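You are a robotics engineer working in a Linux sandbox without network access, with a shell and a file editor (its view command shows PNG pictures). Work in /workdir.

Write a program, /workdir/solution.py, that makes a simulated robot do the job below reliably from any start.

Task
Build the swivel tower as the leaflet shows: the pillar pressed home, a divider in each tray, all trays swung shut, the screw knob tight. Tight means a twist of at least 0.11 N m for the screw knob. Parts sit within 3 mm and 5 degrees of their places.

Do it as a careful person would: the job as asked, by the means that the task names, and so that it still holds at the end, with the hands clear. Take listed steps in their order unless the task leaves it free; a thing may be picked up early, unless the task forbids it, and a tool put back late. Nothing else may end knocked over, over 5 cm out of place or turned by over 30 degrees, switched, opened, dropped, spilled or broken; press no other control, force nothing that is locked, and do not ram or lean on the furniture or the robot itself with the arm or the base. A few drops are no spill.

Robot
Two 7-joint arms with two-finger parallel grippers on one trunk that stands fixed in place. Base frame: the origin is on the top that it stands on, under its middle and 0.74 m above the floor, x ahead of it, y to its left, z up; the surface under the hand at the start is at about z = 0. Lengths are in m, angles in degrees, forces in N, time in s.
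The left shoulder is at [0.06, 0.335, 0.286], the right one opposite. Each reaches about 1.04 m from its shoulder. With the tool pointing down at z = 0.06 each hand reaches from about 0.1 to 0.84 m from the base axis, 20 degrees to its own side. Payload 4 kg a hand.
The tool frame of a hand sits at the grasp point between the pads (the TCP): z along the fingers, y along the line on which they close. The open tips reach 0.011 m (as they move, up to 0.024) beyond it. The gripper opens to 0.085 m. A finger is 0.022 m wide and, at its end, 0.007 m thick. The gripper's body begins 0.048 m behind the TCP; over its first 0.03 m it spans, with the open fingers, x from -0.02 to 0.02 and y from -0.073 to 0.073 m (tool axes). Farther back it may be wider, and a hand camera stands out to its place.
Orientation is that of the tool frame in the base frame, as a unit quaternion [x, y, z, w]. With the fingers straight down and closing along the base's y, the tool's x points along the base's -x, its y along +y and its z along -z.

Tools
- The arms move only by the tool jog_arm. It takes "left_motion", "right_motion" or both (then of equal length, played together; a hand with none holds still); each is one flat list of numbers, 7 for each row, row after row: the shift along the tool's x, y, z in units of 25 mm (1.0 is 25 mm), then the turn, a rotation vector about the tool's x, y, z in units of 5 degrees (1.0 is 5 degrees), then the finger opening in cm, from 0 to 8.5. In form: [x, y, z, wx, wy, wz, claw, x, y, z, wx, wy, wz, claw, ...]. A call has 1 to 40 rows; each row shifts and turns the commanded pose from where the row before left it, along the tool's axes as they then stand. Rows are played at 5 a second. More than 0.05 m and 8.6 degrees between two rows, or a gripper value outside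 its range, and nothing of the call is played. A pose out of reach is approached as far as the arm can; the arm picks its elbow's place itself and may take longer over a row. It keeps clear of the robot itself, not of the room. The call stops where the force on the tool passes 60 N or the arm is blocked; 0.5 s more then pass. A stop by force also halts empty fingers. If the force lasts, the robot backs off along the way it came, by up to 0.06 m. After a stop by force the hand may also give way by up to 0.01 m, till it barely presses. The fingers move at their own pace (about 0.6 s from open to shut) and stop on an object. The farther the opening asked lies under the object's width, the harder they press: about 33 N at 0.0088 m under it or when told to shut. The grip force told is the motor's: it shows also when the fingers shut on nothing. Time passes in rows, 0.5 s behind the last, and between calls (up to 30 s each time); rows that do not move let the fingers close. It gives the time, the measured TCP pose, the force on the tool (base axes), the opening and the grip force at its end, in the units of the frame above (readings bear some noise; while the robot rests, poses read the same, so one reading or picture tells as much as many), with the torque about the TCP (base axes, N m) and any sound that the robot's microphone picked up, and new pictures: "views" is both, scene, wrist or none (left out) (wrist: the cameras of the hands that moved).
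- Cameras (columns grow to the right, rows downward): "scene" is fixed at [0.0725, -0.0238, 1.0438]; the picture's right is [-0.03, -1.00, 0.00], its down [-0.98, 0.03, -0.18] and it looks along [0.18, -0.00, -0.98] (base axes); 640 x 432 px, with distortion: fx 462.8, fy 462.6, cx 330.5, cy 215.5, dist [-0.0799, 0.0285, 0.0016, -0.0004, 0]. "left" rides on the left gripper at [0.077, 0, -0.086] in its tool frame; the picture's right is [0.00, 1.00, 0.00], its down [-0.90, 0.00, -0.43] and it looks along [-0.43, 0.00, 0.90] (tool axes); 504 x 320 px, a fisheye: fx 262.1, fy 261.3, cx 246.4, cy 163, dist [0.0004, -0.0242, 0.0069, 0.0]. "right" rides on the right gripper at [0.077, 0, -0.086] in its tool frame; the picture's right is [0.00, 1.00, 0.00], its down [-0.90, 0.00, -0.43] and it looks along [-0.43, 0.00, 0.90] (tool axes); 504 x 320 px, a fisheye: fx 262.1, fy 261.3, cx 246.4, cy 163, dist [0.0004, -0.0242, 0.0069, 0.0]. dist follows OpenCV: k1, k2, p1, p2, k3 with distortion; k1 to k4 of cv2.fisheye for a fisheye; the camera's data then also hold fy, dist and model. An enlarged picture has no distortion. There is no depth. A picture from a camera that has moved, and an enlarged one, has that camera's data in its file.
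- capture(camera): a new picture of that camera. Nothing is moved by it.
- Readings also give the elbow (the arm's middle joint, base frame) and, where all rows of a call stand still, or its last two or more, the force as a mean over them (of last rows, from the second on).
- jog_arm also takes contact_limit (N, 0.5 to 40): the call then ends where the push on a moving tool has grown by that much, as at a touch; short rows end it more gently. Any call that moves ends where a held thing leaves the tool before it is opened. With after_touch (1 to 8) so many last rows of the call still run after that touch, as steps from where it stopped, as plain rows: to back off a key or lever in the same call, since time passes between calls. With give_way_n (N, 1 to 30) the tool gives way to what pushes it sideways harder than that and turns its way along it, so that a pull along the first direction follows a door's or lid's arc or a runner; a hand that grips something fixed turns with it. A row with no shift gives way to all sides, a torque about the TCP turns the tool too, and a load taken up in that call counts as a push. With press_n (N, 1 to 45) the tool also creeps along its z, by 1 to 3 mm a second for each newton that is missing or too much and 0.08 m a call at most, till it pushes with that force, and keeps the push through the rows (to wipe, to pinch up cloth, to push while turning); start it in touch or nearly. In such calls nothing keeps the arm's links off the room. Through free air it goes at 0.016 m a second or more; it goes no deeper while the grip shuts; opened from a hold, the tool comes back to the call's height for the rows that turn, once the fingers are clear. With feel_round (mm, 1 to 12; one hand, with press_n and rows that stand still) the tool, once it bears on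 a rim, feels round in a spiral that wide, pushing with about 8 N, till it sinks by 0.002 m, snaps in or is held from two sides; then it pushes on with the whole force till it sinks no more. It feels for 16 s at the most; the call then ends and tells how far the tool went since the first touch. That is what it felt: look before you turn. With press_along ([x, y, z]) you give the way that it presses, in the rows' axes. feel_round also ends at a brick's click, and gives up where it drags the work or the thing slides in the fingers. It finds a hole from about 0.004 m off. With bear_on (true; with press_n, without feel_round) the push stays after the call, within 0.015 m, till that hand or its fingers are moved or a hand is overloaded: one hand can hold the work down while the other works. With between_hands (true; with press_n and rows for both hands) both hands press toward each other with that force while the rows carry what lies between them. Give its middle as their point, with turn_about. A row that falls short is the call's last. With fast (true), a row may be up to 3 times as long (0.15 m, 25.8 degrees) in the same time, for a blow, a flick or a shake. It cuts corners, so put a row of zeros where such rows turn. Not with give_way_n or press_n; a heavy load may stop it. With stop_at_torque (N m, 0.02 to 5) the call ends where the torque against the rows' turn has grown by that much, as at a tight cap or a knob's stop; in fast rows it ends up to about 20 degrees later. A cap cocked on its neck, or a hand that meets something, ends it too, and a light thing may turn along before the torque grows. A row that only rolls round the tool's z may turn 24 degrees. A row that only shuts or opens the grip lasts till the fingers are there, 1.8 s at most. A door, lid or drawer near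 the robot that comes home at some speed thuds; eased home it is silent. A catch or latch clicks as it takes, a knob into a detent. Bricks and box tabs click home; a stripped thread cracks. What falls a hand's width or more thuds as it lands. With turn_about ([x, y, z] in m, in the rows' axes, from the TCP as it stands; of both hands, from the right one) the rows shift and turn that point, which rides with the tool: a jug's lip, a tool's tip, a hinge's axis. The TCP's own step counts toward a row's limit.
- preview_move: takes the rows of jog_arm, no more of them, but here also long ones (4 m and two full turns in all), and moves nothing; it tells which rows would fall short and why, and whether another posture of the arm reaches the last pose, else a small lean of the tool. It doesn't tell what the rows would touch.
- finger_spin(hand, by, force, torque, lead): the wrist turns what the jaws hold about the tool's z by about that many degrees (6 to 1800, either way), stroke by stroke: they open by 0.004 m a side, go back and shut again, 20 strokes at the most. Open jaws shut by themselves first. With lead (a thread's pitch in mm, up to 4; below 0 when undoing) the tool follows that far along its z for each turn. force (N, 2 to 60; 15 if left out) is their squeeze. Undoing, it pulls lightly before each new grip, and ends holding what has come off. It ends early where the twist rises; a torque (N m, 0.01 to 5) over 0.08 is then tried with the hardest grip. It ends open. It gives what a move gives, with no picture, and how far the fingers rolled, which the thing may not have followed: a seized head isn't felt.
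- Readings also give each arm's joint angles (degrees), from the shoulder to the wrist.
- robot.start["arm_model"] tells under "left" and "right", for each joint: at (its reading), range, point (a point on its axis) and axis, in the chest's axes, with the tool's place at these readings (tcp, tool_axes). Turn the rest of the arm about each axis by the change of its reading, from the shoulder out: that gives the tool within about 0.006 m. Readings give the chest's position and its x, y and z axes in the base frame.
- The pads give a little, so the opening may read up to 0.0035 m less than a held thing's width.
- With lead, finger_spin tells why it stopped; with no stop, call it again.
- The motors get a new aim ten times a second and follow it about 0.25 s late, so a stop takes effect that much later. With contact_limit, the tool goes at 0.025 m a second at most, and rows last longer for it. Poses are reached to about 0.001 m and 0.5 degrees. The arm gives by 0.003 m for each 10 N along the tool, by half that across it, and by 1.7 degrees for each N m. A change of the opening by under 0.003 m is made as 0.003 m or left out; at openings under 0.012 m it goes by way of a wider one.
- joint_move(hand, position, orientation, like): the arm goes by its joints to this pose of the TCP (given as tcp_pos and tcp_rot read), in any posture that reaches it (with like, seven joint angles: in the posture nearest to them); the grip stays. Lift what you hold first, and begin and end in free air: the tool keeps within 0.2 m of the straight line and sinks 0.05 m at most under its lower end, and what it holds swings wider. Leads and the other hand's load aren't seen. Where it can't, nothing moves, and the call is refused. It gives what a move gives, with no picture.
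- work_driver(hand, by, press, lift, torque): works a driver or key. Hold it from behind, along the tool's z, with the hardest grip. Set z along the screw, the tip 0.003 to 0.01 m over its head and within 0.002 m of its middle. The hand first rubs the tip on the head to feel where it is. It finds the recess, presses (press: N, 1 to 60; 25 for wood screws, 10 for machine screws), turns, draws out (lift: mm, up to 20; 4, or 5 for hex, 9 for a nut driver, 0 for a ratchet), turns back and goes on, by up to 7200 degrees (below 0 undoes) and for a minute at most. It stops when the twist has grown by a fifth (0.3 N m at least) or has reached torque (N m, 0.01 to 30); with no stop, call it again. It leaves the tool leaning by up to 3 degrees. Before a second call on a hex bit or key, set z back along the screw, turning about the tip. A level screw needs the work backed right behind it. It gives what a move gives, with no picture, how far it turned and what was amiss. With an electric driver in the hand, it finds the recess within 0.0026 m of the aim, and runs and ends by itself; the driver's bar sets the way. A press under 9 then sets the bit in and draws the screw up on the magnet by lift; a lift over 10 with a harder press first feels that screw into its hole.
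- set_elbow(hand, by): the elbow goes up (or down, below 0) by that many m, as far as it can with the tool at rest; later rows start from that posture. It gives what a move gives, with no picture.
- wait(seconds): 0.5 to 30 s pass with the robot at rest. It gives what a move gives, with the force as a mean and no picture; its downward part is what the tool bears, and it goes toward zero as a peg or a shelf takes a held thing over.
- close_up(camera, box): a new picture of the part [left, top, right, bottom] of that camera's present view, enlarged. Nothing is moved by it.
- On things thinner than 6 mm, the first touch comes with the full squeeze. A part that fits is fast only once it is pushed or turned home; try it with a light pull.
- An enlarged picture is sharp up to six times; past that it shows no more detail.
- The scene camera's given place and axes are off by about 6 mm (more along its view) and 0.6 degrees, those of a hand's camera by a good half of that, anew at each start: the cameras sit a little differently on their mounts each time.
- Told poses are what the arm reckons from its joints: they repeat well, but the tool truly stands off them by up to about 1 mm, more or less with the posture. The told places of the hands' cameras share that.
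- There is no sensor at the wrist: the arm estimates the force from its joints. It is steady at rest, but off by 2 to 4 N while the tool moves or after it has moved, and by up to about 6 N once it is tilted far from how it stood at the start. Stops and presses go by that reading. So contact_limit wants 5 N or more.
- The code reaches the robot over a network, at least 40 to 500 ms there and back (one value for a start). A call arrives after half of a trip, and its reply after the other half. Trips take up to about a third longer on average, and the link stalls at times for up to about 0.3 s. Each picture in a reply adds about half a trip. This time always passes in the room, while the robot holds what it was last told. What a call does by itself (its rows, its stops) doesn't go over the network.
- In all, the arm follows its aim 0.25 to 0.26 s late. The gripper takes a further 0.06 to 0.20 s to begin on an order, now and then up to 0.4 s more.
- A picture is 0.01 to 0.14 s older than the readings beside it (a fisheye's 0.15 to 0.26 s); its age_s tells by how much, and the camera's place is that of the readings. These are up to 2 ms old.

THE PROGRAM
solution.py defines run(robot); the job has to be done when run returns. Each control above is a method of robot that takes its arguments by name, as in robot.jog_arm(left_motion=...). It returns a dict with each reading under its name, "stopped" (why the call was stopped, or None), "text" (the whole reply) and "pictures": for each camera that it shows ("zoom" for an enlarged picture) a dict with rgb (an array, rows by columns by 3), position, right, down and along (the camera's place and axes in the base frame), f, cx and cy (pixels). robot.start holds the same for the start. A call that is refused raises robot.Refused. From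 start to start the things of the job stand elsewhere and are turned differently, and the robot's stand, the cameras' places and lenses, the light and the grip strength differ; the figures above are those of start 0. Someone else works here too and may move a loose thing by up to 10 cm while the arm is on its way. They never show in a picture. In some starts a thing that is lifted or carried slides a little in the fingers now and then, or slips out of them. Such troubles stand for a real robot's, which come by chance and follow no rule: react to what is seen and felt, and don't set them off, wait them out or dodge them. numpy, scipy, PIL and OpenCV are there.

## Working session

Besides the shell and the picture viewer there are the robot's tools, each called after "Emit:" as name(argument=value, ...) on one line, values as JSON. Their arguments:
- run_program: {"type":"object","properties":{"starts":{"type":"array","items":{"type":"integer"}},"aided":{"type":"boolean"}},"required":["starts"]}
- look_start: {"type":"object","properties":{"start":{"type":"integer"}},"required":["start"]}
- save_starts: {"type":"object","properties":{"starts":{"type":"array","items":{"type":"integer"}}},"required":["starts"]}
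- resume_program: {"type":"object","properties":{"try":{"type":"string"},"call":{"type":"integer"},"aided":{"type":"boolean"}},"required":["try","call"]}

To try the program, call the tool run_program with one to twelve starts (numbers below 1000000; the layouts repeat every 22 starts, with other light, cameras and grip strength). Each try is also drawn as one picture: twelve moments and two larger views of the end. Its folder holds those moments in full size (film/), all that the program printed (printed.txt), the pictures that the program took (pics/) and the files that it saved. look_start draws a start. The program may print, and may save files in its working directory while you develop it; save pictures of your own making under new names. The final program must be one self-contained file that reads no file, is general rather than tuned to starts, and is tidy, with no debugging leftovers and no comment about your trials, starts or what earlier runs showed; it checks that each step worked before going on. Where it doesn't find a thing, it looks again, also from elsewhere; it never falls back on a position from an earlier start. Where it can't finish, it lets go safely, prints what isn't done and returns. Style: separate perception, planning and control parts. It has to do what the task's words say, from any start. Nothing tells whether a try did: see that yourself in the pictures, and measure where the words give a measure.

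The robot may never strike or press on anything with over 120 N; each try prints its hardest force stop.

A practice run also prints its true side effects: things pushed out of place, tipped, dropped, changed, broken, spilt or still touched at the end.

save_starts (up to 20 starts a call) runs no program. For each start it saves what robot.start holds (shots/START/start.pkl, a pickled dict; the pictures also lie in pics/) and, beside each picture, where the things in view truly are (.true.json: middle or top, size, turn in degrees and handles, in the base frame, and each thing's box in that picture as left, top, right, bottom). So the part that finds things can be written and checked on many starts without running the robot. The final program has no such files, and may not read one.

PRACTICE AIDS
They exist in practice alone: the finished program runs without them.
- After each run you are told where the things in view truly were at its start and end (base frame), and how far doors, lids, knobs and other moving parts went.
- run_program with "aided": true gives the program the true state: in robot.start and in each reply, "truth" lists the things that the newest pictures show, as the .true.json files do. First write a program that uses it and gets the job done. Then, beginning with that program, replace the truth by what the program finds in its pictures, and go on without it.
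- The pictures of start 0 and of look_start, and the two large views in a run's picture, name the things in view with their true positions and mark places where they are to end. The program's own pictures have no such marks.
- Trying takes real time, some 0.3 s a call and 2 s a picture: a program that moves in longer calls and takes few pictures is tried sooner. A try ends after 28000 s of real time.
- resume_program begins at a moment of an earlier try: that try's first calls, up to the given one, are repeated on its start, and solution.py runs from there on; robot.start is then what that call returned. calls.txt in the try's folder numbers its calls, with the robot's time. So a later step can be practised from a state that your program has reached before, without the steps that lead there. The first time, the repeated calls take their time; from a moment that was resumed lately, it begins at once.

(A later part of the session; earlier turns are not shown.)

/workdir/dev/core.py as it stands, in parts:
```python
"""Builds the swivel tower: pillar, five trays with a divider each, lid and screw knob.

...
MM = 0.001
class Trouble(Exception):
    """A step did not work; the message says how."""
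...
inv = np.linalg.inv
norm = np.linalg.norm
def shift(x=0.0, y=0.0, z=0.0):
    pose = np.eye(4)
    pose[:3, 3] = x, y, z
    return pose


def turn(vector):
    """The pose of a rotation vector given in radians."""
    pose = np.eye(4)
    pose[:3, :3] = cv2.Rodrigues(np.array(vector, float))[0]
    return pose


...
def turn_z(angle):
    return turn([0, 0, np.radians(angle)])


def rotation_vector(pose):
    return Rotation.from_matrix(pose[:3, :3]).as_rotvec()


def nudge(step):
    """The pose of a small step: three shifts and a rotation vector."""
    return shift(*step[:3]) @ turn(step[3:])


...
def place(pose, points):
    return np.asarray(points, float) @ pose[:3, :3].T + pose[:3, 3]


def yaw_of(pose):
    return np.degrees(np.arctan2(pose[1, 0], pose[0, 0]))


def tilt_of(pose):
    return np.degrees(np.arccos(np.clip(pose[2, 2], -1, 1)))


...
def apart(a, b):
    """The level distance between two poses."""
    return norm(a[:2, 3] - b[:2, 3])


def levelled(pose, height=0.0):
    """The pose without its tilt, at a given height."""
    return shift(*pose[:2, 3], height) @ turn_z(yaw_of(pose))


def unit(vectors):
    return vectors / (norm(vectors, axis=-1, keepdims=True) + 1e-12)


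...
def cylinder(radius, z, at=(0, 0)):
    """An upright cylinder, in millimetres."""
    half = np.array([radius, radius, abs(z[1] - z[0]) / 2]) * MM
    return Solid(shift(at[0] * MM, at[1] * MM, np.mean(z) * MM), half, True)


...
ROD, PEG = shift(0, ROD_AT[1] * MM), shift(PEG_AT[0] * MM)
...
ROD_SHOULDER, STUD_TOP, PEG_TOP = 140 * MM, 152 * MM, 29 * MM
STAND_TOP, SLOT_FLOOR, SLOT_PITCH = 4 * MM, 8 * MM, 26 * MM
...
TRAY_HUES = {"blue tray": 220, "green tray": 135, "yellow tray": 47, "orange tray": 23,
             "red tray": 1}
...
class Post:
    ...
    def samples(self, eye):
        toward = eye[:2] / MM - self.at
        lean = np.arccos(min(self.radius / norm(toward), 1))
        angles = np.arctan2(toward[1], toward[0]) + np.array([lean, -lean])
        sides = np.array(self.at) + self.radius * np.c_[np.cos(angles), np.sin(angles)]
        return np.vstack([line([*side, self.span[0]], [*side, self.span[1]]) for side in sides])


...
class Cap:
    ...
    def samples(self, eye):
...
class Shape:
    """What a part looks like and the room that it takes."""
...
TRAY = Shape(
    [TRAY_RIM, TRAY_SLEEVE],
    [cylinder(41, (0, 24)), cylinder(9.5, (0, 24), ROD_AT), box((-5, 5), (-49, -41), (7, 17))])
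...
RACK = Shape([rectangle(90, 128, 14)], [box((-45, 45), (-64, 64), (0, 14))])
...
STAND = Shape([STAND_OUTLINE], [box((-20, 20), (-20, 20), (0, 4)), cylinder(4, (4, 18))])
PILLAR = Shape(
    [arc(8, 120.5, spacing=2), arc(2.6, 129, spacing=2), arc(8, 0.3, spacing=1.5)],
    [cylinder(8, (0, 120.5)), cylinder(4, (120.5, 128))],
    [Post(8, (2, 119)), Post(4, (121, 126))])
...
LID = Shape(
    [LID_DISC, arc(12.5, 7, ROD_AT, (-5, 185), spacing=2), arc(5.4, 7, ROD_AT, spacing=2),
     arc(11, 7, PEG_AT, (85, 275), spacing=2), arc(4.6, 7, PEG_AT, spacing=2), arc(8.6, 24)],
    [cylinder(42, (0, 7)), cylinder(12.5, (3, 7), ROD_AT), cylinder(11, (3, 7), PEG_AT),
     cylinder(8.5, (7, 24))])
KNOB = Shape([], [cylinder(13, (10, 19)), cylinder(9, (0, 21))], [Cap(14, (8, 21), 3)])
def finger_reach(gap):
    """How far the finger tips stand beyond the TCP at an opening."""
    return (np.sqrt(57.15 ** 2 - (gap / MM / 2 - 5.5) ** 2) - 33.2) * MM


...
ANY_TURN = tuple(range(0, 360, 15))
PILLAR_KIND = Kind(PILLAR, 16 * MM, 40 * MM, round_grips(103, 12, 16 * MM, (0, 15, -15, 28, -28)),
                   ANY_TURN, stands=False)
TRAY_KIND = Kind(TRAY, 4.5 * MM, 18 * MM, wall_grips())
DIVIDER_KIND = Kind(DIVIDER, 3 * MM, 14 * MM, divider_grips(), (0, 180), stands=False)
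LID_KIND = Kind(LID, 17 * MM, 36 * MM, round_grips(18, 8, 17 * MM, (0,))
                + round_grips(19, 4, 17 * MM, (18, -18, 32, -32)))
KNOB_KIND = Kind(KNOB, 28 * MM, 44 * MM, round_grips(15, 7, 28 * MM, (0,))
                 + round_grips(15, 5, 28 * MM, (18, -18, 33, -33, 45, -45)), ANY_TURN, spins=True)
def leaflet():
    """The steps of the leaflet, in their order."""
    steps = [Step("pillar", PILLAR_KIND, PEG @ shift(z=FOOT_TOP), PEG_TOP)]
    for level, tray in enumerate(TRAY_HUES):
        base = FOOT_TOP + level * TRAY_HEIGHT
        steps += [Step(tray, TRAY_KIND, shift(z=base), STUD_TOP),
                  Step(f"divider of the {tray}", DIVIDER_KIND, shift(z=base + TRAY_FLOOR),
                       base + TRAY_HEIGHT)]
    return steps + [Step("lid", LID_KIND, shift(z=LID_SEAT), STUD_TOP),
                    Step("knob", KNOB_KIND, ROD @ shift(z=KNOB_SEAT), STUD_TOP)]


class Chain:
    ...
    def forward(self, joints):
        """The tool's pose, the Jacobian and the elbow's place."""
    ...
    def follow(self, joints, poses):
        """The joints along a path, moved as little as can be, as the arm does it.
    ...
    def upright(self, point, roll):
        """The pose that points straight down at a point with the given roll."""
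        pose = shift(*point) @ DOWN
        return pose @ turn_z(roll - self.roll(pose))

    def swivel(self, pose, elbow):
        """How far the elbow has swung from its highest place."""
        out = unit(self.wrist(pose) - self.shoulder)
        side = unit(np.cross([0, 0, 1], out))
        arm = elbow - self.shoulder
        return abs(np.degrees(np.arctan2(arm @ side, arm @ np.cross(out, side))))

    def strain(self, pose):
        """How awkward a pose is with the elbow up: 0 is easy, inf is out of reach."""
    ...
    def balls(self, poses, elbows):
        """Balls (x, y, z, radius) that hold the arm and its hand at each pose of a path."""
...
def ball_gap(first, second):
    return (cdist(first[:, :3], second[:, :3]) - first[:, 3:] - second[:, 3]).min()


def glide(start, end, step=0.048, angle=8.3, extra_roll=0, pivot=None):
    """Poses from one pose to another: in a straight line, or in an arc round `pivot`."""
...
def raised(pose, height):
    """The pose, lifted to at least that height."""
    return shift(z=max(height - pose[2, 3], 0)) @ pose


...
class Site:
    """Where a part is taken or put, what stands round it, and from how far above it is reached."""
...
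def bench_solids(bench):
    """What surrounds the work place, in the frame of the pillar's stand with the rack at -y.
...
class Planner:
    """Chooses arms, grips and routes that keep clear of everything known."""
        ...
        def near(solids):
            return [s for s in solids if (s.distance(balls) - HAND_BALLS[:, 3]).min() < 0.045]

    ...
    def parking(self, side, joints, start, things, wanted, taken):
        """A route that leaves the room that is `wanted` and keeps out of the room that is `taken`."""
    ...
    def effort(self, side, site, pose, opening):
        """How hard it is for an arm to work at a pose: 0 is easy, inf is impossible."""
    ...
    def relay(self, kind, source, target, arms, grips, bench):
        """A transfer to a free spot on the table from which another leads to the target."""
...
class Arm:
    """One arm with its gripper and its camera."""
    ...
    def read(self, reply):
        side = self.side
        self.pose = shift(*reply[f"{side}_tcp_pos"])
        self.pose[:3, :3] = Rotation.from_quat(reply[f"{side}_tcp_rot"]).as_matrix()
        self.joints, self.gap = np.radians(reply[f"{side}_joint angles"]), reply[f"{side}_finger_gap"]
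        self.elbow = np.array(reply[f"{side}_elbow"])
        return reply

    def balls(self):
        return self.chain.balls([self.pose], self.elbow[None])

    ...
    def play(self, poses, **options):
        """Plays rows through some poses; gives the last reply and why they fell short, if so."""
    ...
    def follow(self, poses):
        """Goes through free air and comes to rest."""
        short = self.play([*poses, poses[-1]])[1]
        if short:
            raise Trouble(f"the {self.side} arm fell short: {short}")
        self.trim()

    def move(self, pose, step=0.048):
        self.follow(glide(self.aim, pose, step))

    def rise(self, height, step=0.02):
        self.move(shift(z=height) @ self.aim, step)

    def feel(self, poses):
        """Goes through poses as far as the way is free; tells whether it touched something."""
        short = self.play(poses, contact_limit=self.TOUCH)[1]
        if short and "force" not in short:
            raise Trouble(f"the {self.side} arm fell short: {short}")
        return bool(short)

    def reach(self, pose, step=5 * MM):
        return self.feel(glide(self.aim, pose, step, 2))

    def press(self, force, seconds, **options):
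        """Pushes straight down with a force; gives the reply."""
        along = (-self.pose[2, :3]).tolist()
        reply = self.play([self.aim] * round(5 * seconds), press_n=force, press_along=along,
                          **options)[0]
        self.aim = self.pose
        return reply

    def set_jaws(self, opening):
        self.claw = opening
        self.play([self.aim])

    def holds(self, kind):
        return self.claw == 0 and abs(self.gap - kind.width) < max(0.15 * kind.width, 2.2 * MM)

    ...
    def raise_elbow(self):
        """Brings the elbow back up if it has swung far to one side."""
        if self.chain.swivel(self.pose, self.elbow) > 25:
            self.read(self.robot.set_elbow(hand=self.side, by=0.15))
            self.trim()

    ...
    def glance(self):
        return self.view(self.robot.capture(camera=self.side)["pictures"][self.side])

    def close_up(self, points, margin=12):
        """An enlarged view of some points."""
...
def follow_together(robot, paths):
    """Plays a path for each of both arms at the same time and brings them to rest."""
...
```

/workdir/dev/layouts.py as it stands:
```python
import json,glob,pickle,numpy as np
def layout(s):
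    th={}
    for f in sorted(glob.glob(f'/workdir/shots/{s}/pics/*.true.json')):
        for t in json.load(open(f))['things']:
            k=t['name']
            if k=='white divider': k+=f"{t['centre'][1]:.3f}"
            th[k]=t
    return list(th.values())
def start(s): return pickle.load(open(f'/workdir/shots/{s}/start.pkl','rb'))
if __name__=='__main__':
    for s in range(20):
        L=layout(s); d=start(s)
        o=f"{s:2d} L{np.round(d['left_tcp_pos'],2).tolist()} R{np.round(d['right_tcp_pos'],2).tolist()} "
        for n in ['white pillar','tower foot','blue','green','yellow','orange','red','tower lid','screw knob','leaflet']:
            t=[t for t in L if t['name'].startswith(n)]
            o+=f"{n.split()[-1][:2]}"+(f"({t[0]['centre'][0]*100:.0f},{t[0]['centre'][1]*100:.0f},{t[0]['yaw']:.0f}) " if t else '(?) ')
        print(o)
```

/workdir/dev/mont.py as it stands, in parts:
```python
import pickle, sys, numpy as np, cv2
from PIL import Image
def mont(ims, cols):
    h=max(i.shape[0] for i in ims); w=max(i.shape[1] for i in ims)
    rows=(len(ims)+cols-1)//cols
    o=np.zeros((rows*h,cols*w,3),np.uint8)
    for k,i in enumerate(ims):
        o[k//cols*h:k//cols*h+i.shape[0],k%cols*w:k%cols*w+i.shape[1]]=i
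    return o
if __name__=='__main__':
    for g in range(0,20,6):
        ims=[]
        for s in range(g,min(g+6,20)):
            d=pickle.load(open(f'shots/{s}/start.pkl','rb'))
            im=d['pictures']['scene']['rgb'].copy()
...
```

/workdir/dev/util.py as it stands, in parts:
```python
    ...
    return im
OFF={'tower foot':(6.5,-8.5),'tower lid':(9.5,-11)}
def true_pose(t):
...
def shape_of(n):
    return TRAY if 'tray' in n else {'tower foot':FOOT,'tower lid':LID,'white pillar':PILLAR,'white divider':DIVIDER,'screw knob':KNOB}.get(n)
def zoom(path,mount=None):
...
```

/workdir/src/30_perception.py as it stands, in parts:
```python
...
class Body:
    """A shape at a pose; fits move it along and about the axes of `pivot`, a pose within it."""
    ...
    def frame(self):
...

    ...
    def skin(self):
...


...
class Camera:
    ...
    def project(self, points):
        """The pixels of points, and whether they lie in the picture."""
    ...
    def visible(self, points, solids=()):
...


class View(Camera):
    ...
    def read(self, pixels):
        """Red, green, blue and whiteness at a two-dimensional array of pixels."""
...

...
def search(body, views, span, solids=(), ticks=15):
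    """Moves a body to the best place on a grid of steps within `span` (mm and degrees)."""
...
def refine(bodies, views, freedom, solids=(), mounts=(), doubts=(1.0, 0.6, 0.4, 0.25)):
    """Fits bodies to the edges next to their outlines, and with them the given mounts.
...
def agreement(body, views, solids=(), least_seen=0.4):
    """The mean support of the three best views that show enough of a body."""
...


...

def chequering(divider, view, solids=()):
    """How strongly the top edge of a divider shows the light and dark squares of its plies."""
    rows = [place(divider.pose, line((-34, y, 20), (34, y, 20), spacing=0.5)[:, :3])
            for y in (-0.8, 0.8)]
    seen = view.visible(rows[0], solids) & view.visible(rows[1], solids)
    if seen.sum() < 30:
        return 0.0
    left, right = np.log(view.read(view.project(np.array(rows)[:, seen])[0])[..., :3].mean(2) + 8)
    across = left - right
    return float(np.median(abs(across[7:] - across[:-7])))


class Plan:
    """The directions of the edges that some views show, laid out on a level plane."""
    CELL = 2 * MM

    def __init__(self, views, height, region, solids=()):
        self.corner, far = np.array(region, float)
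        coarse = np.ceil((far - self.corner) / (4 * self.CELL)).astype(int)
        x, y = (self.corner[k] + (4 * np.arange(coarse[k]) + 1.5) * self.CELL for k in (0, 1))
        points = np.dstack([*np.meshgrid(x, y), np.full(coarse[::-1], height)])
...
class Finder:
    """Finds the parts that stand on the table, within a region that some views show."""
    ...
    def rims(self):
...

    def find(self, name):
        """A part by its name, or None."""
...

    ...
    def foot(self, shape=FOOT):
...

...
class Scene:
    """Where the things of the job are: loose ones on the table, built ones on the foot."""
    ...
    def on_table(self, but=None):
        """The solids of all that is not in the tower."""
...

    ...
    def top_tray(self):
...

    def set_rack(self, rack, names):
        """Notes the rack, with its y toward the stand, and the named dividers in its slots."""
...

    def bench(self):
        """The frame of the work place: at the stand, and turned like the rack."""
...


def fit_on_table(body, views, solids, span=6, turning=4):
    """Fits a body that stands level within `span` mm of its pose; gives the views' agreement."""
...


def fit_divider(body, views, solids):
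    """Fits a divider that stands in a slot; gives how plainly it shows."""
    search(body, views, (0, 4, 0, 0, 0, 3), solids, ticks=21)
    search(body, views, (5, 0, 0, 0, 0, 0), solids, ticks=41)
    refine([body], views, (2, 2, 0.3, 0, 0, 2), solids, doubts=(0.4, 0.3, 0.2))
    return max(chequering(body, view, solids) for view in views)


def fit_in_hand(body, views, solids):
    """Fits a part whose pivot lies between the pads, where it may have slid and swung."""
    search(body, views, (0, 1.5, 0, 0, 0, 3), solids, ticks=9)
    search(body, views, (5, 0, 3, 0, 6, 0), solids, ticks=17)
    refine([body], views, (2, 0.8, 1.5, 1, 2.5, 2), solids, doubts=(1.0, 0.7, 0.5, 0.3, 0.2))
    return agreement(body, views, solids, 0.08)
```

```bash
cd /workdir && cut -c1-200 runs/007_start0/printed.txt | grep -E "touch|press|insert|^z|lower" | head -24; python3 - <<'E'
P='/workdir/src/30_perception.py'
s=open(P).read()
a=s.index('def chequering('); b=s.index('class Plan:')
s=s[:a]+'''def chequering(divider, view, solids, span):
    """Looks up to `span` mm beside a divider for the light and dark squares of its top edge.

    Gives how plainly they show and how far to the side they are.
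    """
    x, y = np.meshgrid(np.arange(-34, 34.1, 0.5), np.arange(-span - 0.8, span + 0.9, 0.4))
    points = place(divider.pose, np.dstack([x, y, np.full(x.shape, 20)]) * MM)
    shade = np.log(view.read(view.project(points)[0])[..., :3].mean(2) + 8)
    shade[~view.visible(points, solids)] = np.nan
    across = shade[4:] - shade[:-4]
    change = np.ma.masked_invalid(abs(across[:, 7:] - across[:, :-7]))
    scores = np.where(change.count(1) >= 30, np.ma.median(change, axis=1).filled(0), 0)
    best = np.convolve(scores, np.ones(3), "same").argmax()
    return scores[best], y[best + 2, 0] * MM


'''+s[b:]
a=s.index('def fit_divider('); b=s.index('def fit_in_hand(')
s=s[:a]+'''def fit_divider(body, view, solids, span):
    """Fits an upright divider within `span` mm to its side; tells whether it is there."""
    plainness, aside = chequering(body, view, solids, span)
    body.pose = body.pose @ shift(y=aside)
    search(body, [view], (5, 0, 0, 0, 0, 0), solids, ticks=41)
    refine([body], [view], (2, 0.7, 0.1, 0, 0, 2), solids, doubts=(0.4, 0.3, 0.2))
    return plainness > 0.25


'''+s[b:]
open(P,'w').write(s)
E
cat > src/60_job.py <<'E'


# ======================================================================================
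# The job
# ======================================================================================

@dataclass
class Hold:
    """A part in a hand: the tool's pose in the part's frame, and where the part came from."""
    arm: Arm
    grip: np.ndarray
    origin: np.ndarray


class Job:
    """Works through the leaflet, looking before and checking after each step."""
    ATTEMPTS = 6
    CARRY = STUD_TOP + 25 * MM    # above this height a part is clear of the tower
    DITHER = ((0, 0), (0, 0), (1, 0), (-1, 0), (0, 1), (0, -1))    # mm, for renewed attempts

    def __init__(self, robot):
        self.robot, self.steps = robot, leaflet()
        self.arms = {side: Arm(robot, side) for side in ("left", "right")}
        self.planner = Planner({side: arm.chain for side, arm in self.arms.items()})
        self.scene, self.hold, self.working = Scene(), None, None
        self.last_seen, self.mistaken = {}, []

    def run(self):
        step = self.steps[0]
        try:
            self.survey()
            for step in self.steps:
                self.perform(step)
            print("The tower is built.")
        except (Trouble, self.robot.Refused) as trouble:
            missing = [later.name for later in self.steps[self.steps.index(step):]]
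            print(f"Stopped, as {trouble}. Not done: {', '.join(missing)}.")
        self.withdraw(step)

    def perform(self, step):
        for attempt in range(self.ATTEMPTS):
            try:
                if self.hold is None:
                    self.fetch(step)
                self.fit(step, self.align(step) @ shift(*np.array(self.DITHER[attempt]) * MM))
                self.inspect(step)
                return
            except (Trouble, self.robot.Refused) as trouble:
                print(f"{step.name}: {trouble}")
                self.back_off(step)
        raise Trouble(f"the {step.name} would not go into its place")

    # Finding things -------------------------------------------------------------------

    def survey(self):
        """Looks over the bench with both hands, and learns how their cameras sit."""
        arms = list(self.arms.values())
        views = [arm.view(arm.lens) for arm in arms]
        paths, way = {}, {arm: np.copysign(1, arm.chain.roll(arm.pose)) for arm in arms}
        for arm in arms:
            out = np.array([0.31, arm.pose[1, 3]]) - arm.chain.shoulder[:2]
            out[0] = max(out[0], np.sqrt(max(0.3 ** 2 - out[1] ** 2, 0)))
            spot = arm.chain.upright([*arm.chain.shoulder[:2] + out, 0.37], 120 * way[arm])
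            paths[arm] = glide(arm.aim, spot)
        for _ in range(3):
            follow_together(self.robot, paths)
            views += [arm.glance() for arm in arms]
            paths = {arm: [arm.aim @ turn_z(-way[arm] * angle) for angle in range(20, 121, 20)]
                     for arm in arms}
        sides = [view.pose[1, 3] for view in views]
        region, mounts = [(-0.06, min(sides) - 0.25), (0.72, max(sides) + 0.35)], [a.mount for a in arms]
        refine(Finder(views, region).rims(), views, (6, 6, 0, 0, 0, 0), mounts=mounts,
               doubts=(3, 2, 1.2, 0.7, 0.4))
        finder, scene = Finder(views, region), self.scene
        middle = shift(0.35, np.mean(sides))
        found = {name: finder.find(name) or self.look_for(name, middle)
                 for name in ("foot", "pillar", "rack")}
        scene.foot, stand = found["foot"].pose, found["pillar"].pose
        scene.fixed["stand"] = Body(STAND, stand)
        scene.loose["pillar"] = Body(PILLAR, stand @ shift(z=STAND_TOP))
        scene.set_rack(found["rack"], [s.name for s in self.steps if s.kind is DIVIDER_KIND])
        self.planner.bench = bench_solids(scene.bench())
        for step in self.steps:
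            self.last_seen[step.name] = middle
            body = step.kind.stands and finder.find(step.name)
            if body:
                scene.loose[step.name] = body

    def recognise(self, name, views, near, reach):
        """A thing that some views show within `reach` of a place, or None."""
        solids = self.scene.solids(name) if name != "foot" else self.scene.on_table()
        region = [near[:2, 3] - reach - 0.07, near[:2, 3] + reach + 0.07]
        finder = Finder(views, region, solids + self.load() + self.mistaken)
        if name == "foot" and self.scene.foot is not None:
            return finder.foot(self.scene.tower().shape)
        return finder.find(name)

    def look_for(self, name, near):
        """Looks for a thing from one place after another, starting where it was last seen."""
        spots = [shift(x, y, 0.34) for x in (0.22, 0.33, 0.44) for y in np.arange(-0.7, 0.8, 0.1)]
        visited = []
        for spot in sorted(spots, key=lambda spot: apart(spot, near)):
            if len(visited) < 6 and all(apart(spot, other) > 0.17 for other in visited):
                views = self.look_round(spot[:3, 3])
                visited += [spot] * bool(views)
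                body = views and self.recognise(name, views, spot, 0.22)
                if body:
                    return body
        raise Trouble(f"the {name} is nowhere to be seen")

    def look_round(self, point):
        """Pictures from a point with the hand rolled three ways, if an arm gets there."""
        arms = [self.hold.arm] if self.hold else self.arms.values()
        arm = min(arms, key=lambda arm: arm.chain.strain(arm.chain.upright(point, 0)))
        way, views = np.copysign(1, arm.chain.roll(arm.pose)), []
        for roll in (110, 0, -110):
            route = self.route(arm, arm.chain.upright(point, way * roll))
            if route:
                self.take(arm, route)
                views.append(arm.glance())
        return views

    def look_again(self, arm, step):
        """Finds a part anew from just above it; tells whether it is about where it was."""
        name, before = step.name, self.scene.loose.pop(step.name)
        self.last_seen[name] = before.pose
        body, solids = Body(before.shape, before.pose), self.scene.solids()
        view = arm.close_up(before.skin(), 25)
        if step.kind is DIVIDER_KIND:
            there = fit_divider(body, view, solids, 9)
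        elif step.kind.turns == ANY_TURN:
            there = fit_on_table(body, [view], solids, 7, 0) > 0.5
        else:
            there = fit_turnable(body, [view], solids) > 0.6
        if not there:
            body = step.kind.stands and self.recognise(name, [arm.glance()], before.pose, 0.11)
            if not body:
                self.mistaken.append(cylinder(25, (0, 30)).moved(before.pose))
                return False
        self.scene.loose[name] = body
        return there and abs(yaw_of(inv(before.pose) @ body.pose)) < 8

    # Getting about --------------------------------------------------------------------

    def load(self):
        """The solids of the part that is held."""
        if self.hold is None:
            return []
        pose = self.hold.arm.pose @ inv(self.hold.grip)
        return Body(self.hold.shape, pose).solids()

    def route(self, arm, pose):
        load = place(inv(self.hold.grip), self.hold.shape.skin()) if self.hold else ()
        return self.planner.route(arm.side, arm.joints, arm.aim, pose, self.scene.solids(), load)

    def take(self, arm, route):
        self.make_room(arm, route.balls)
        self.working = arm
        arm.follow(route.poses)

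    def travel(self, arm, pose):
        route = self.route(arm, pose)
        if route is None:
            raise Trouble(f"the {arm.side} arm has no free way")
        self.take(arm, route)

    def make_room(self, arm, balls):
        """Moves the other arm away if it is near the room that this one needs."""
        other = next(other for other in self.arms.values() if other is not arm)
        if ball_gap(balls, other.balls()) < 0.03:
            route = self.planner.parking(other.side, other.joints, other.aim, self.scene.solids(),
                                         balls, arm.balls())
            if route is None:
                raise Trouble(f"the {other.side} arm cannot get out of the way")
            other.follow(route.poses)

    def lookout(self, arm, pose, body):
        """A pose near the given one from which the hand's camera sees the most of a body."""
        load = [solid.moved(inv(arm.pose)) for solid in self.load()]
        site = Site(pose, self.scene.solids(), 0)

        def loss(spot):
            camera = arm.camera(spot)
            eye = place(inv(body.pose), camera.pose[:3, 3])
            points = place(body.pose, body.shape.samples(eye)[:, :3])
            seen = camera.visible(points, body.solids() + [solid.moved(spot) for solid in load])
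            return (apart(spot, pose) - seen.mean()
                    + 0.05 * self.planner.effort(arm.side, site, spot, arm.gap))

        back, aside = (unit(pose[:3, k] * [-1, -1, 0]) for k in (0, 1))
        return min((shift(*x * back + y * aside) @ pose
                    for x in (0, 0.035, 0.07) for y in (0, 0.04, -0.04)), key=loss)

    # Fetching a part ------------------------------------------------------------------

    def seat_site(self, step):
        tray = self.scene.top_tray() if step.kind is DIVIDER_KIND else None
        return Site(self.scene.foot @ step.seat, self.scene.solids(step.name, tray), step.lift)

    def plan(self, step):
        """The next transfer for a part, and whether that takes it to its seat."""
        kind, scene, planner = step.kind, self.scene, self.planner
        for arm in self.arms.values():
            arm.raise_elbow()
        arms = {side: (arm.joints, arm.aim) for side, arm in self.arms.items()}
        pose = scene.loose[step.name].pose
        source = Site(pose, scene.solids(step.name), planner.HOVER)
        grips = [way for way in kind.grips if not kind.spins or tilt_of(way[0]) > 179]
        direct = planner.transfer(kind, source, self.seat_site(step), arms, grips)
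        if kind.stands and (direct is None or direct.cost > 4):
            cost, first = planner.relay(kind, source, self.seat_site(step), arms, grips, scene.bench())
            if first and (direct is None or cost + 1 < direct.cost):
                return first, False
        if direct is None:
            raise Trouble("no arm can bring it to its place")
        return direct, True

    def fetch(self, step):
        """Takes a part in a grip that suits its seat, if need be by way of a spot on the table."""
        for _ in range(5):
            if step.name not in self.scene.loose:
                self.scene.loose[step.name] = self.look_for(step.name, self.last_seen[step.name])
            transfer, direct = self.plan(step)
            arm = self.arms[transfer.side]
            self.make_room(arm, transfer.balls)
            arm.claw = step.kind.opening
            self.travel(arm, shift(z=self.planner.HOVER) @ self.scene.loose[step.name].pose
                        @ transfer.grip)
            if self.look_again(arm, step):
                self.grasp(arm, step, transfer.grip)
                if direct:
                    return
                self.set_down(step, transfer.target)
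        raise Trouble("it keeps getting away")

    def grasp(self, arm, step, grip):
        pose = self.scene.loose[step.name].pose
        arm.move(shift(z=0.022) @ pose @ grip)
        if arm.reach(pose @ grip):
            raise Trouble("the fingers met something on the way down")
        arm.set_jaws(0)
        if not arm.holds(step.kind):
            raise Trouble(f"the fingers closed to {arm.gap / MM:.1f} mm")
        del self.scene.loose[step.name]
        self.hold = Hold(arm, grip, pose, step.kind.shape)
        arm.reach(shift(z=0.016) @ arm.aim)
        arm.rise(0.03)
        self.check_hold(step)

    def check_hold(self, step):
        if not self.hold.arm.holds(step.kind):
            raise Trouble("it is not held as it should be")

    def set_down(self, step, pose):
        """Puts the held part down at a pose outside the tower."""
        arm, low = self.hold.arm, pose @ self.hold.grip
        self.travel(arm, shift(z=0.03) @ low)
        self.check_hold(step)
        arm.reach(shift(z=0.5 * MM) @ low, 4 * MM)
        self.release(step)
        self.scene.loose[step.name] = Body(step.kind.shape, pose)

    def release(self, step):
        arm, self.hold = self.hold.arm, None
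        arm.set_jaws(step.kind.width + 9 * MM)
        arm.rise(0.03, 0.01)

    # Fitting a part -------------------------------------------------------------------

    def over_seat(self, step):
        """The tool's pose with the held part on its seat, turned as is easiest."""
        arm, site = self.hold.arm, self.seat_site(step)
        poses = [site.pose @ turn_z(angle) @ self.hold.grip for angle in step.kind.turns]
        efforts = [self.planner.effort(arm.side, site, pose, step.kind.width + 9 * MM)
                   + abs(arm.chain.roll(pose) - arm.chain.roll(arm.aim)) / 600 for pose in poses]
        if min(efforts) == np.inf:
            self.put_away(step)
            raise Trouble("its place is out of reach with this grip")
        return poses[int(np.argmin(efforts))]

    def sight_tower(self, step):
        """Brings the held part above the tower and finds the tower there; gives the view."""
        arm, scene = self.hold.arm, self.scene
        for _ in range(3):
            high = shift(z=self.CARRY - step.seat[2, 3]) @ self.over_seat(step)
            self.travel(arm, self.lookout(arm, high, scene.tower()))
            self.check_hold(step)
            view, tower = arm.glance(), scene.tower()
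            if fit_on_table(tower, [view], scene.on_table() + self.load()) > 0.5:
                scene.foot = levelled(tower.pose)
                return view
            moved = self.recognise("foot", [view], scene.foot, 0.11) or self.look_for("foot", scene.foot)
            scene.foot = levelled(moved.pose)
        raise Trouble("the tower is not plainly seen")

    def measure_hold(self, step, view):
        """Where a view shows the held part to be, or None."""
        hold = self.hold
        pivot = hold.grip @ shift(z=finger_reach(step.kind.width) - 5 * MM)
        body = Body(hold.shape, hold.arm.pose @ inv(hold.grip), pivot)
        return body.pose if fit_in_hand(body, [view], []) > 0.4 else None

    def align(self, step):
        """Measures the held part against the tower; gives the tool's pose that seats it."""
        hold, arm, scene = self.hold, self.hold.arm, self.scene
        overview = self.sight_tower(step)
        hidden = self.load()
        seat = self.over_seat(step)
        spin = inv(scene.foot @ step.seat) @ seat @ inv(hold.grip)
        self.travel(arm, raised(seat, arm.aim[2, 3]))
        arm.move(shift(z=step.lift + 3 * MM) @ seat, 0.03)
        entry = place(scene.foot @ step.seat, (0, 0, step.lift - 0.015))
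        view = arm.close_up(np.vstack([place(arm.pose @ inv(hold.grip), hold.shape.skin()), entry]))
        pose = self.measure_hold(step, view)
        if pose is None:
            raise Trouble("it is not plainly seen in the hand")
        hold.grip = inv(pose) @ arm.pose
        overview.cover += hidden
        view.cover += self.load()
        tower = scene.tower()
        tower.pivot = shift(*step.seat[:2, 3], step.entry)
        refine([tower], [overview, view], (2, 2, 1, 0.25, 0.25, 2), scene.on_table(),
               doubts=(1.0, 0.6, 0.4, 0.25, 0.2))
        scene.foot = levelled(tower.frame) @ shift(*-step.seat[:2, 3])
        base = shift(z=tower.frame[2, 3] - step.entry) @ scene.foot
        if step.kind is DIVIDER_KIND:
            base = base @ levelled(scene.built[scene.top_tray()].pose)
        return base @ step.seat @ spin @ hold.grip

    def fit(self, step, seat):
        """Brings the held part to its seat; `seat` is the tool's pose there."""
        {PILLAR_KIND: self.press_pillar, TRAY_KIND: self.thread_tray, DIVIDER_KIND: self.lower,
         LID_KIND: self.lower, KNOB_KIND: self.screw_knob}[step.kind](step, seat)

    def poise(self, step, seat):
        """Holds the part exactly above its seat."""
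        arm, above = self.hold.arm, shift(z=step.lift - 3 * MM) @ seat
        arm.move(above)
        if apart(arm.aim, above) > 0.3 * MM:
            arm.move(above)

    def press_pillar(self, step, seat):
        arm = self.hold.arm
        self.poise(step, seat)
        arm.reach(shift(z=-MM) @ seat, 3 * MM)
        heard = ""
        if arm.pose[2, 3] - seat[2, 3] > 6 * MM:
            heard = arm.press(20, 1, feel_round=4)["text"]
        if "snap" not in heard:
            heard = arm.press(26, 2.4)["text"]
        if "snap" not in heard and arm.pose[2, 3] - seat[2, 3] > MM:
            raise Trouble("it did not snap home")
        self.release(step)

    def thread_tray(self, step, seat):
        """Lowers a tray down the rod, a little open, and swings it shut."""
        arm = self.hold.arm
        hinge = seat @ inv(self.hold.grip) @ ROD

        def swung(angle, height=0.0):
            return shift(z=height) @ hinge @ turn_z(angle) @ inv(hinge) @ seat

        self.poise(step, swung(5))
        caught = arm.reach(swung(5, ROD_SHOULDER - 13 * MM - step.seat[2, 3]), 3 * MM)
        expected = arm.pose @ inv(self.hold.grip)
        pose = self.measure_hold(step, arm.close_up(place(expected, TRAY.skin())))
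        if caught or pose is None or tilt_of(inv(expected) @ pose) > 3:
            raise Trouble("its sleeve caught on the rod")
        if arm.reach(swung(5, MM)) and arm.pose[2, 3] - seat[2, 3] > 3 * MM:
            raise Trouble("it stuck on the rod")
        arm.feel([swung(angle, MM) for angle in (4, 3, 2, 1, 0.2)])
        self.release(step)

    def lower(self, step, seat):
        arm = self.hold.arm
        self.poise(step, seat)
        if arm.reach(shift(z=0.5 * MM) @ seat, 2.5 * MM) and arm.pose[2, 3] - seat[2, 3] > 2.5 * MM:
            raise Trouble("it met something above its place")
        self.release(step)

    def screw_knob(self, step, seat):
        raise Trouble("not written")

    def inspect(self, step):
        """Checks by a picture that a part sits in its place, and notes it as built."""
        arm, scene = self.working, self.scene
        body = Body(step.kind.shape, scene.foot @ step.seat)
        self.last_seen[step.name] = body.pose
        self.travel(arm, self.lookout(arm, raised(shift(z=0.02) @ arm.aim, self.CARRY + 0.02), body))
        tower = scene.tower()
        view = arm.close_up(np.vstack([body.skin(), tower.skin()]))
        refine([tower], [view], (2, 2, 1, 0.25, 0.25, 2), scene.on_table() + body.solids())
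        body.pose = tower.pose @ step.seat
        if step.kind is DIVIDER_KIND:
            there = fit_divider(body, view, scene.solids(but_built=scene.top_tray()), 3)
        else:
            there = fit_in_tower(body, [view], tower.solids(), step.kind.turns == ANY_TURN) > 0.45
        off = inv(tower.pose @ step.seat) @ body.pose
        scene.foot = levelled(tower.pose)
        if not there:
            raise Trouble("it is not seen in its place")
        if norm(off[:3, 3]) > 2.4 * MM or np.degrees(norm(rotation_vector(off))) > 3.5:
            scene.loose[step.name] = body
            raise Trouble("it does not sit right")
        scene.built[step.name] = Body(body.shape, step.seat @ (
            ROD @ turn_z(yaw_of(off)) @ inv(ROD) if step.kind is TRAY_KIND else shift()))

    # When something goes wrong --------------------------------------------------------

    def back_off(self, step):
        """Lifts the working hand clear, with the part if it still has it."""
        arm = self.working
        if arm is None:
            return
        arm.play([arm.aim] * 2)
        if self.hold and arm.gap > 0.4 * step.kind.width:
            height = self.CARRY - (arm.pose @ inv(self.hold.grip))[2, 3]
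        else:
            if self.hold:
                self.last_seen[step.name], self.hold = arm.pose, None
            arm.set_jaws(max(arm.gap, step.kind.opening))
            height = min(0.05, self.CARRY + 0.05 - arm.pose[2, 3])
        if height > 0:
            arm.reach(shift(z=min(height, 0.03)) @ arm.aim)
            arm.rise(max(height - 0.03, 0))

    def put_away(self, step):
        """Puts the held part back where it came from."""
        self.set_down(step, self.hold.origin)

    def withdraw(self, step):
        """Lets go of what is held and takes the hands clear."""
        try:
            if self.hold:
                self.put_away(step)
            for arm in self.arms.values():
                if arm.aim[2, 3] < 0.26:
                    arm.move(raised(arm.aim, 0.26))
        except (Trouble, self.robot.Refused) as trouble:
            print(f"While withdrawing: {trouble}")


def run(robot):
    Job(robot).run()
E
python3 - <<'E'
P='/workdir/src/30_perception.py'
s=open(P).read()
s=s.replace('''def fit_divider(''','''def fit_turnable(body, views, solids):
    """Fits a tray or the lid, whose round middle matches at any turn."""
    fit_on_table(body, views, solids, 7, 0)
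    ears = Shape(body.shape.edges[1:], body.shape.solids)
    turned = [Body(ears, body.pose @ turn_z(angle)) for angle in (0, -12, 12, -24, 24)]
    best = max(turned, key=lambda guess: fit_on_table(guess, views, solids, 0, 7))
    body.pose = body.pose @ turn_z(yaw_of(inv(body.pose) @ best.pose))
    refine([body], views, (3, 3, 0.5, 0.2, 0.2, 4), solids)
    return min(agreement(body, views, solids, 0.12),
               agreement(Body(ears, body.pose), views, solids, 0.12) + 0.1)


def fit_in_tower(body, views, solids, round_part):
    """Fits a part that may sit a little high, askew or turned on the tower."""
    turning = 0 if round_part else 8
    search(body, views, (3, 3, 3, 0, 0, turning), solids, ticks=7)
    refine([body], views, (2, 2, 1.5, 2, 2, turning), solids, doubts=(1.5, 1, 0.7, 0.4, 0.25))
    return agreement(body, views, solids, 0.1)


def fit_divider(''')
open(P,'w').write(s)
J='/workdir/src/60_job.py'
s=open(J).read()
s=s.replace('''    origin: np.ndarray

''','''    origin: np.ndarray
    shape: Shape

''')
open(J,'w').write(s)
E
cat src/*.py > dev/core.py; python3 -c "import sys; sys.path.insert(0,'dev'); import core"
```

```text
17.6 touch: p=[ 0.2202 -0.078   0.1304] f=[-2.9 -1.4  2.8] t=[0.05, -0.28, 0.04] gap=0.016 g=33.0 q7=60.5 stopped in row 10 (right hand): the force on the tool changed by as much as was asked; the com
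20.7 press10: p=[ 0.2204 -0.0781  0.1302] f=[-3.9 -1.8  9.9] t=[-0.03, -0.21, 0.03] gap=0.016 g=33.0 q7=60.6
23.4 press20: p=[ 0.2202 -0.0778  0.1293] f=[-6.1 -6.6 21. ] t=[0.24, 0.07, 0.0] gap=0.016 g=33.1 q7=60.3 heard: snap
26.1 press30: p=[ 0.2201 -0.0777  0.1292] f=[-4.9 -7.4 31.5] t=[0.2, 0.11, -0.03] gap=0.016 g=32.8 q7=60.1
50.0 lower: p=[ 0.3084 -0.0785  0.0473] f=[-2.  -0.9  2.7] t=[-0.01, -0.11, -0.03] gap=0.0045 g=29.3 q7=-36.9 stopped in row 34 (right hand): the force on the tool changed by as much as was asked; the
z 0.013600000000000001 0.015
70.1 insert: p=[ 0.2835 -0.0596  0.0644] f=[-1.5 -2.   1.6] t=[0.46, -0.12, -0.08] gap=0.0031 g=28.4 q7=99.3 stopped in row 12 (right hand): the force on the tool changed by as much as was asked; the 
z 0.014735577283676055
97.1 lower: p=[ 0.3027 -0.0858  0.068 ] f=[ 1.2 -0.3 -0.9] t=[0.0, 0.11, -0.29] gap=0.0 g=26.5 q7=-97.5
z 0.03545996056380486 0.039
123.4 insert: p=[ 0.2841 -0.059   0.0737] f=[-2.5 -0.7  1.7] t=[0.16, 0.04, -0.02] gap=0.0031 g=28.2 q7=99.2
z 3.557728367605678e-05
145.3 lower: p=[ 0.3082 -0.0783  0.0919] f=[-1.  -2.6  0.2] t=[0.48, 0.27, -0.1] gap=0.0045 g=29.3 q7=-15.0
z 0.058199999999999995 0.063
166.2 insert: p=[ 0.2835 -0.0597  0.0975] f=[ 0.  -2.4  2.6] t=[0.42, 0.04, -0.14] gap=0.0031 g=28.6 q7=102.5
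z -0.000164422716323942
190.1 lower: p=[ 0.3081 -0.0789  0.1569] f=[ 1.2 -1.   4.2] t=[0.4, 0.12, -0.11] gap=0.0059 g=31.0 q7=-80.5 stopped in row 14 (left hand): the force on the tool changed by as much as was asked; the co
z 0.1232 0.08700000000000001
213.0 insert: p=[ 0.2831 -0.0585  0.1624] f=[-0.8 -2.9  6. ] t=[0.39, -0.05, -0.27] gap=0.0031 g=27.7 q7=106.1 stopped in row 1 (right hand): the force on the tool changed by as much as was asked; the
z 0.040735577283676036
237.7 lower: p=[ 0.3084 -0.0775  0.1404] f=[-0.6  2.   0.6] t=[-0.05, -0.09, -0.21] gap=0.0045 g=29.5 q7=175.2
z 0.10669999999999999 0.111
269.0 insert: p=[ 0.354  -0.1506  0.2199] f=[ 11.1 -16.8   5. ] t=[1.01, 0.57, -0.68] gap=0.0031 g=28.1 q7=116.9
z 0.07423557728367607
```

```bash
cd /workdir && cat > dev/mock.py <<'E'
from util import *
from layouts import layout,start
import core
class Refused(Exception): pass
class Mock:
    Refused=Refused
    def __init__(s,n):
        s.start=start(n); s.t=0; s.log=[]
    def attach(s,job):
        s.job=job; s.q={h:a.joints.copy() for h,a in job.arms.items()}; s.aim={h:a.chain.forward(a.joints)[0] for h,a in job.arms.items()}
        s.off={h:inv(s.aim[h])@a.pose for h,a in job.arms.items()}; s.aim={h:a.pose.copy() for h,a in job.arms.items()}; s.gap={h:0.085 for h in s.q}; s.sw=0; s.mingap=1; s.elb=0
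    def reply(s,text=''):
        r={'stopped':None,'text':text}
        for h,a in s.job.arms.items():
            r[h+'_tcp_pos']=s.aim[h][:3,3]; r[h+'_tcp_rot']=Rotation.from_matrix(s.aim[h][:3,:3]).as_quat(); r[h+'_joint angles']=np.degrees(s.q[h]); r[h+'_finger_gap']=s.gap[h]; r[h+'_elbow']=a.chain.forward(s.q[h])[2]
        return r
    def jog_arm(s,**kw):
        n=0
        for h,a in s.job.arms.items():
            if h+'_motion' not in kw: continue
            R=np.array(kw[h+'_motion']).reshape(-1,7); n=len(R); o=[x for x in s.job.arms.values() if x is not a][0]
            for r in R:
                assert norm(r[:3])*.025<=0.05 and (norm(r[3:6])*5<=8.6 or (norm(r[:5])<1e-6 and abs(r[5])*5<=24)),r
                s.aim[h]=s.aim[h]@nudge(np.r_[r[:3]*.025,np.radians(r[3:6]*5)])
                keep=a.chain.LEAST_ROOM; a.chain.LEAST_ROOM=keep*0; f=a.chain.follow(s.q[h],[s.aim[h]]); a.chain.LEAST_ROOM=keep
                if f is None: s.log.append('SHORT'); return s.reply('out of reach')
                s.q[h]=f[0]; s.sw=max(s.sw,a.chain.swivel(s.aim[h],f[1][0])); s.mingap=min(s.mingap,ball_gap(a.chain.balls([s.aim[h]],f[1]),o.balls()))
            s.gap[h]=R[-1,6]/100 or s.job.width
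        s.t+=n*0.2+0.8
        return s.reply()
    def set_elbow(s,hand,by):
        ch=s.job.arms[hand].chain; q=s.q[hand]; s.elb+=1; s.t+=3
        for _ in range(200):
            P,J,e=ch.forward(q); nv=np.linalg.svd(J)[2][-1]*0.02
            c=[ch.follow(q+k*nv,[s.aim[hand]]) for k in (1,-1)]; c=[x for x in c if x and ch.forward(x[0])[2][2]>e[2]+1e-5]
            if not c: break
            q=c[0][0]
        s.q[hand]=q; return s.reply()
class MJob(Job):
    def survey(s):
        L=layout(s.n); tp={t['name']:true_pose(t) for t in L}; sc=s.scene; P=shift(*tp['white pillar'][:2,3])
        sc.foot=tp['tower foot']; sc.fixed['stand']=Body(STAND,P); sc.loose['pillar']=Body(PILLAR,P@shift(z=STAND_TOP))
        sc.set_rack(Body(RACK,P@shift(0.005,-0.155)),[x.name for x in s.steps if x.kind is DIVIDER_KIND]); s.planner.bench=bench_solids(sc.bench())
        for k in TRAY_HUES: sc.loose[k]=Body(TRAY,tp[k.replace(' ',' round ')])
        sc.loose['lid']=Body(LID,tp['tower lid']); sc.loose['knob']=Body(KNOB,shift(*tp['screw knob'][:3,3]))
        s.robot.log.append('')
        paths={}
        for a in s.arms.values():
            out=np.array([0.31,a.pose[1,3]])-a.chain.shoulder[:2]; out[0]=max(out[0],np.sqrt(max(.09-out[1]**2,0))); w=np.sign(a.chain.roll(a.pose))
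            a.follow(glide(a.aim,a.chain.upright([*a.chain.shoulder[:2]+out,0.37],120*w))); a.follow([a.aim@turn_z(-w*k) for k in range(20,241,20)])
    def plan(s,step):
        s.width=step.kind.width; t,d=super().plan(step); s.robot.log.append(f"{step.name[0] if 'div' in step.name else step.name[:2]}{t.side[0].upper()}{t.cost:.0f}{'' if d else '>'}"); return t,d
    def look_again(s,arm,step): return True
    def sight_tower(s,step):
        high=shift(z=s.CARRY-step.seat[2,3])@s.over_seat(step); s.travel(s.hold.arm,s.lookout(s.hold.arm,high,s.scene.tower()))
    def align(s,step):
        s.sight_tower(step); arm=s.hold.arm; seat=s.over_seat(step); s.travel(arm,raised(seat,arm.aim[2,3])); arm.move(shift(z=step.lift+.003)@seat,0.03); return seat
    def fit(s,step,seat): s.hold.arm.reach(seat); s.release(step)
    def inspect(s,step):
        arm=s.working; body=Body(step.kind.shape,s.scene.foot@step.seat)
        s.travel(arm,s.lookout(arm,raised(shift(z=0.02)@arm.aim,s.CARRY+0.02),body)); s.scene.built[step.name]=Body(body.shape,step.seat)
if __name__=='__main__':
  for n in eval(sys.argv[1]):
    m=Mock(n); j=MJob(m); j.n=n; j.ATTEMPTS=2; m.attach(j); t0=time.time()
    core.print=lambda *a: m.log.append('['+' '.join(a).replace('divider of the ','d ')[:90]+']') if 'built' not in a[0] else None
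    j.run(); print(n,*m.log,f'| T{m.t:.0f} c{time.time()-t0:.0f} sw{m.sw:.0f} e{m.elb} g{m.mingap*1000:.0f}',flush=True)
E
export OMP_NUM_THREADS=1 OPENBLAS_NUM_THREADS=1; (python3 dev/mock.py 'range(0,10)' > /tmp/a.txt 2>&1 & python3 dev/mock.py 'range(10,20)' > /tmp/b.txt 2>&1; wait); cat /tmp/a.txt /tmp/b.txt | cut -c1-420
```

```text
0  piR0 blR1 dL1 grR0 dL1 yeR0 dR2 orL0 dR1 reL0 dR0 liR0 knR0 | T371 c11 sw80 e4 g30
Traceback (most recent call last):
  File "/workdir/dev/mock.py", line 66, in <module>
    j.run(); print(n,*m.log,f'| T{m.t:.0f} c{time.time()-t0:.0f} sw{m.sw:.0f} e{m.elb} g{m.mingap*1000:.0f}',flush=True)
    ~~~~~^^
  File "/workdir/dev/core.py", line 1464, in run
    self.perform(step)
    ~~~~~~~~~~~~^^^^^^
  File "/workdir/dev/core.py", line 1475, in perform
    self.fetch(step)
    ~~~~~~~~~~^^^^^^
  File "/workdir/dev/core.py", line 1653, in fetch
    self.scene.loose[step.name] = self.look_for(step.name, self.last_seen[step.name])
                                                           ~~~~~~~~~~~~~~^^^^^^^^^^^
KeyError: 'lid'
10  piL0 blL2 dR2 SHORT [d blue tray: the right arm fell short: out of reach] SHORT SHORT [Stopped, as the right arm fell short: out of reach. Not done: d blue tray, green tray, d g] [While withdrawing: the right arm has no free way] | T85 c3 sw40 e0 g23
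11  [pillar: no arm can bring it to its place] [pillar: no arm can bring it to its place] [Stopped, as the pillar would not go into its place. Not done: pillar, blue tray, d blue tr] | T10 c4 sw17 e0 g222
12  piR0 blL0 dL1 grR1 dL1 yeL0 dL1 orL0 dR1 reR0 dR1 liL0 knR0 | T374 c9 sw98 e4 g36
13  piL0 blL2 dL1 grL0 dL2 yeL1 dL2 orL0 dL1 reL0 dL1 liL0 knL0 | T330 c9 sw37 e2 g59
14  piR0 blL0 dL1 grR0 dL1 yeL0 dL2 orR0 dR1 reR0 dR1 liR0 [knob: no arm can bring it to its place] [knob: no arm can bring it to its place] [Stopped, as the knob would not go into its place. Not done: knob.] | T351 c8 sw48 e5 g76
15  [pillar: no arm can bring it to its place] [pillar: no arm can bring it to its place] [Stopped, as the pillar would not go into its place. Not done: pillar, blue tray, d blue tr] | T10 c3 sw23 e0 g161
16  [pillar: no arm can bring it to its place] [pillar: no arm can bring it to its place] [Stopped, as the pillar would not go into its place. Not done: pillar, blue tray, d blue tr] | T11 c3 sw42 e0 g105
17  piL0 blR0 dL1 grL1 dL1 yeR0 dR1 orL1 dL1 reL0 dR0 liL0 knL0 | T350 c7 sw28 e2 g25
18  piR0 blL0> blL0 dL1 grR0> grL0 dL1 yeR0 dL1 orL0 dL1 reL0 dL2 liL0 [knob: no arm can bring it to its place] [knob: no arm can bring it to its place] [Stopped, as the knob would not go into its place. Not done: knob.] | T399 c21 sw56 e7 g29
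19  piL0 blR0 dR1 grL1 dR1 yeR0 dR1 orR0 dL1 [red tray: no arm can bring it to its place] [red tray: no arm can bring it to its place] [Stopped, as the red tray would not go into its place. Not done: red tray, d red tray, lid,] | T262 c72 sw72 e2 g30
```

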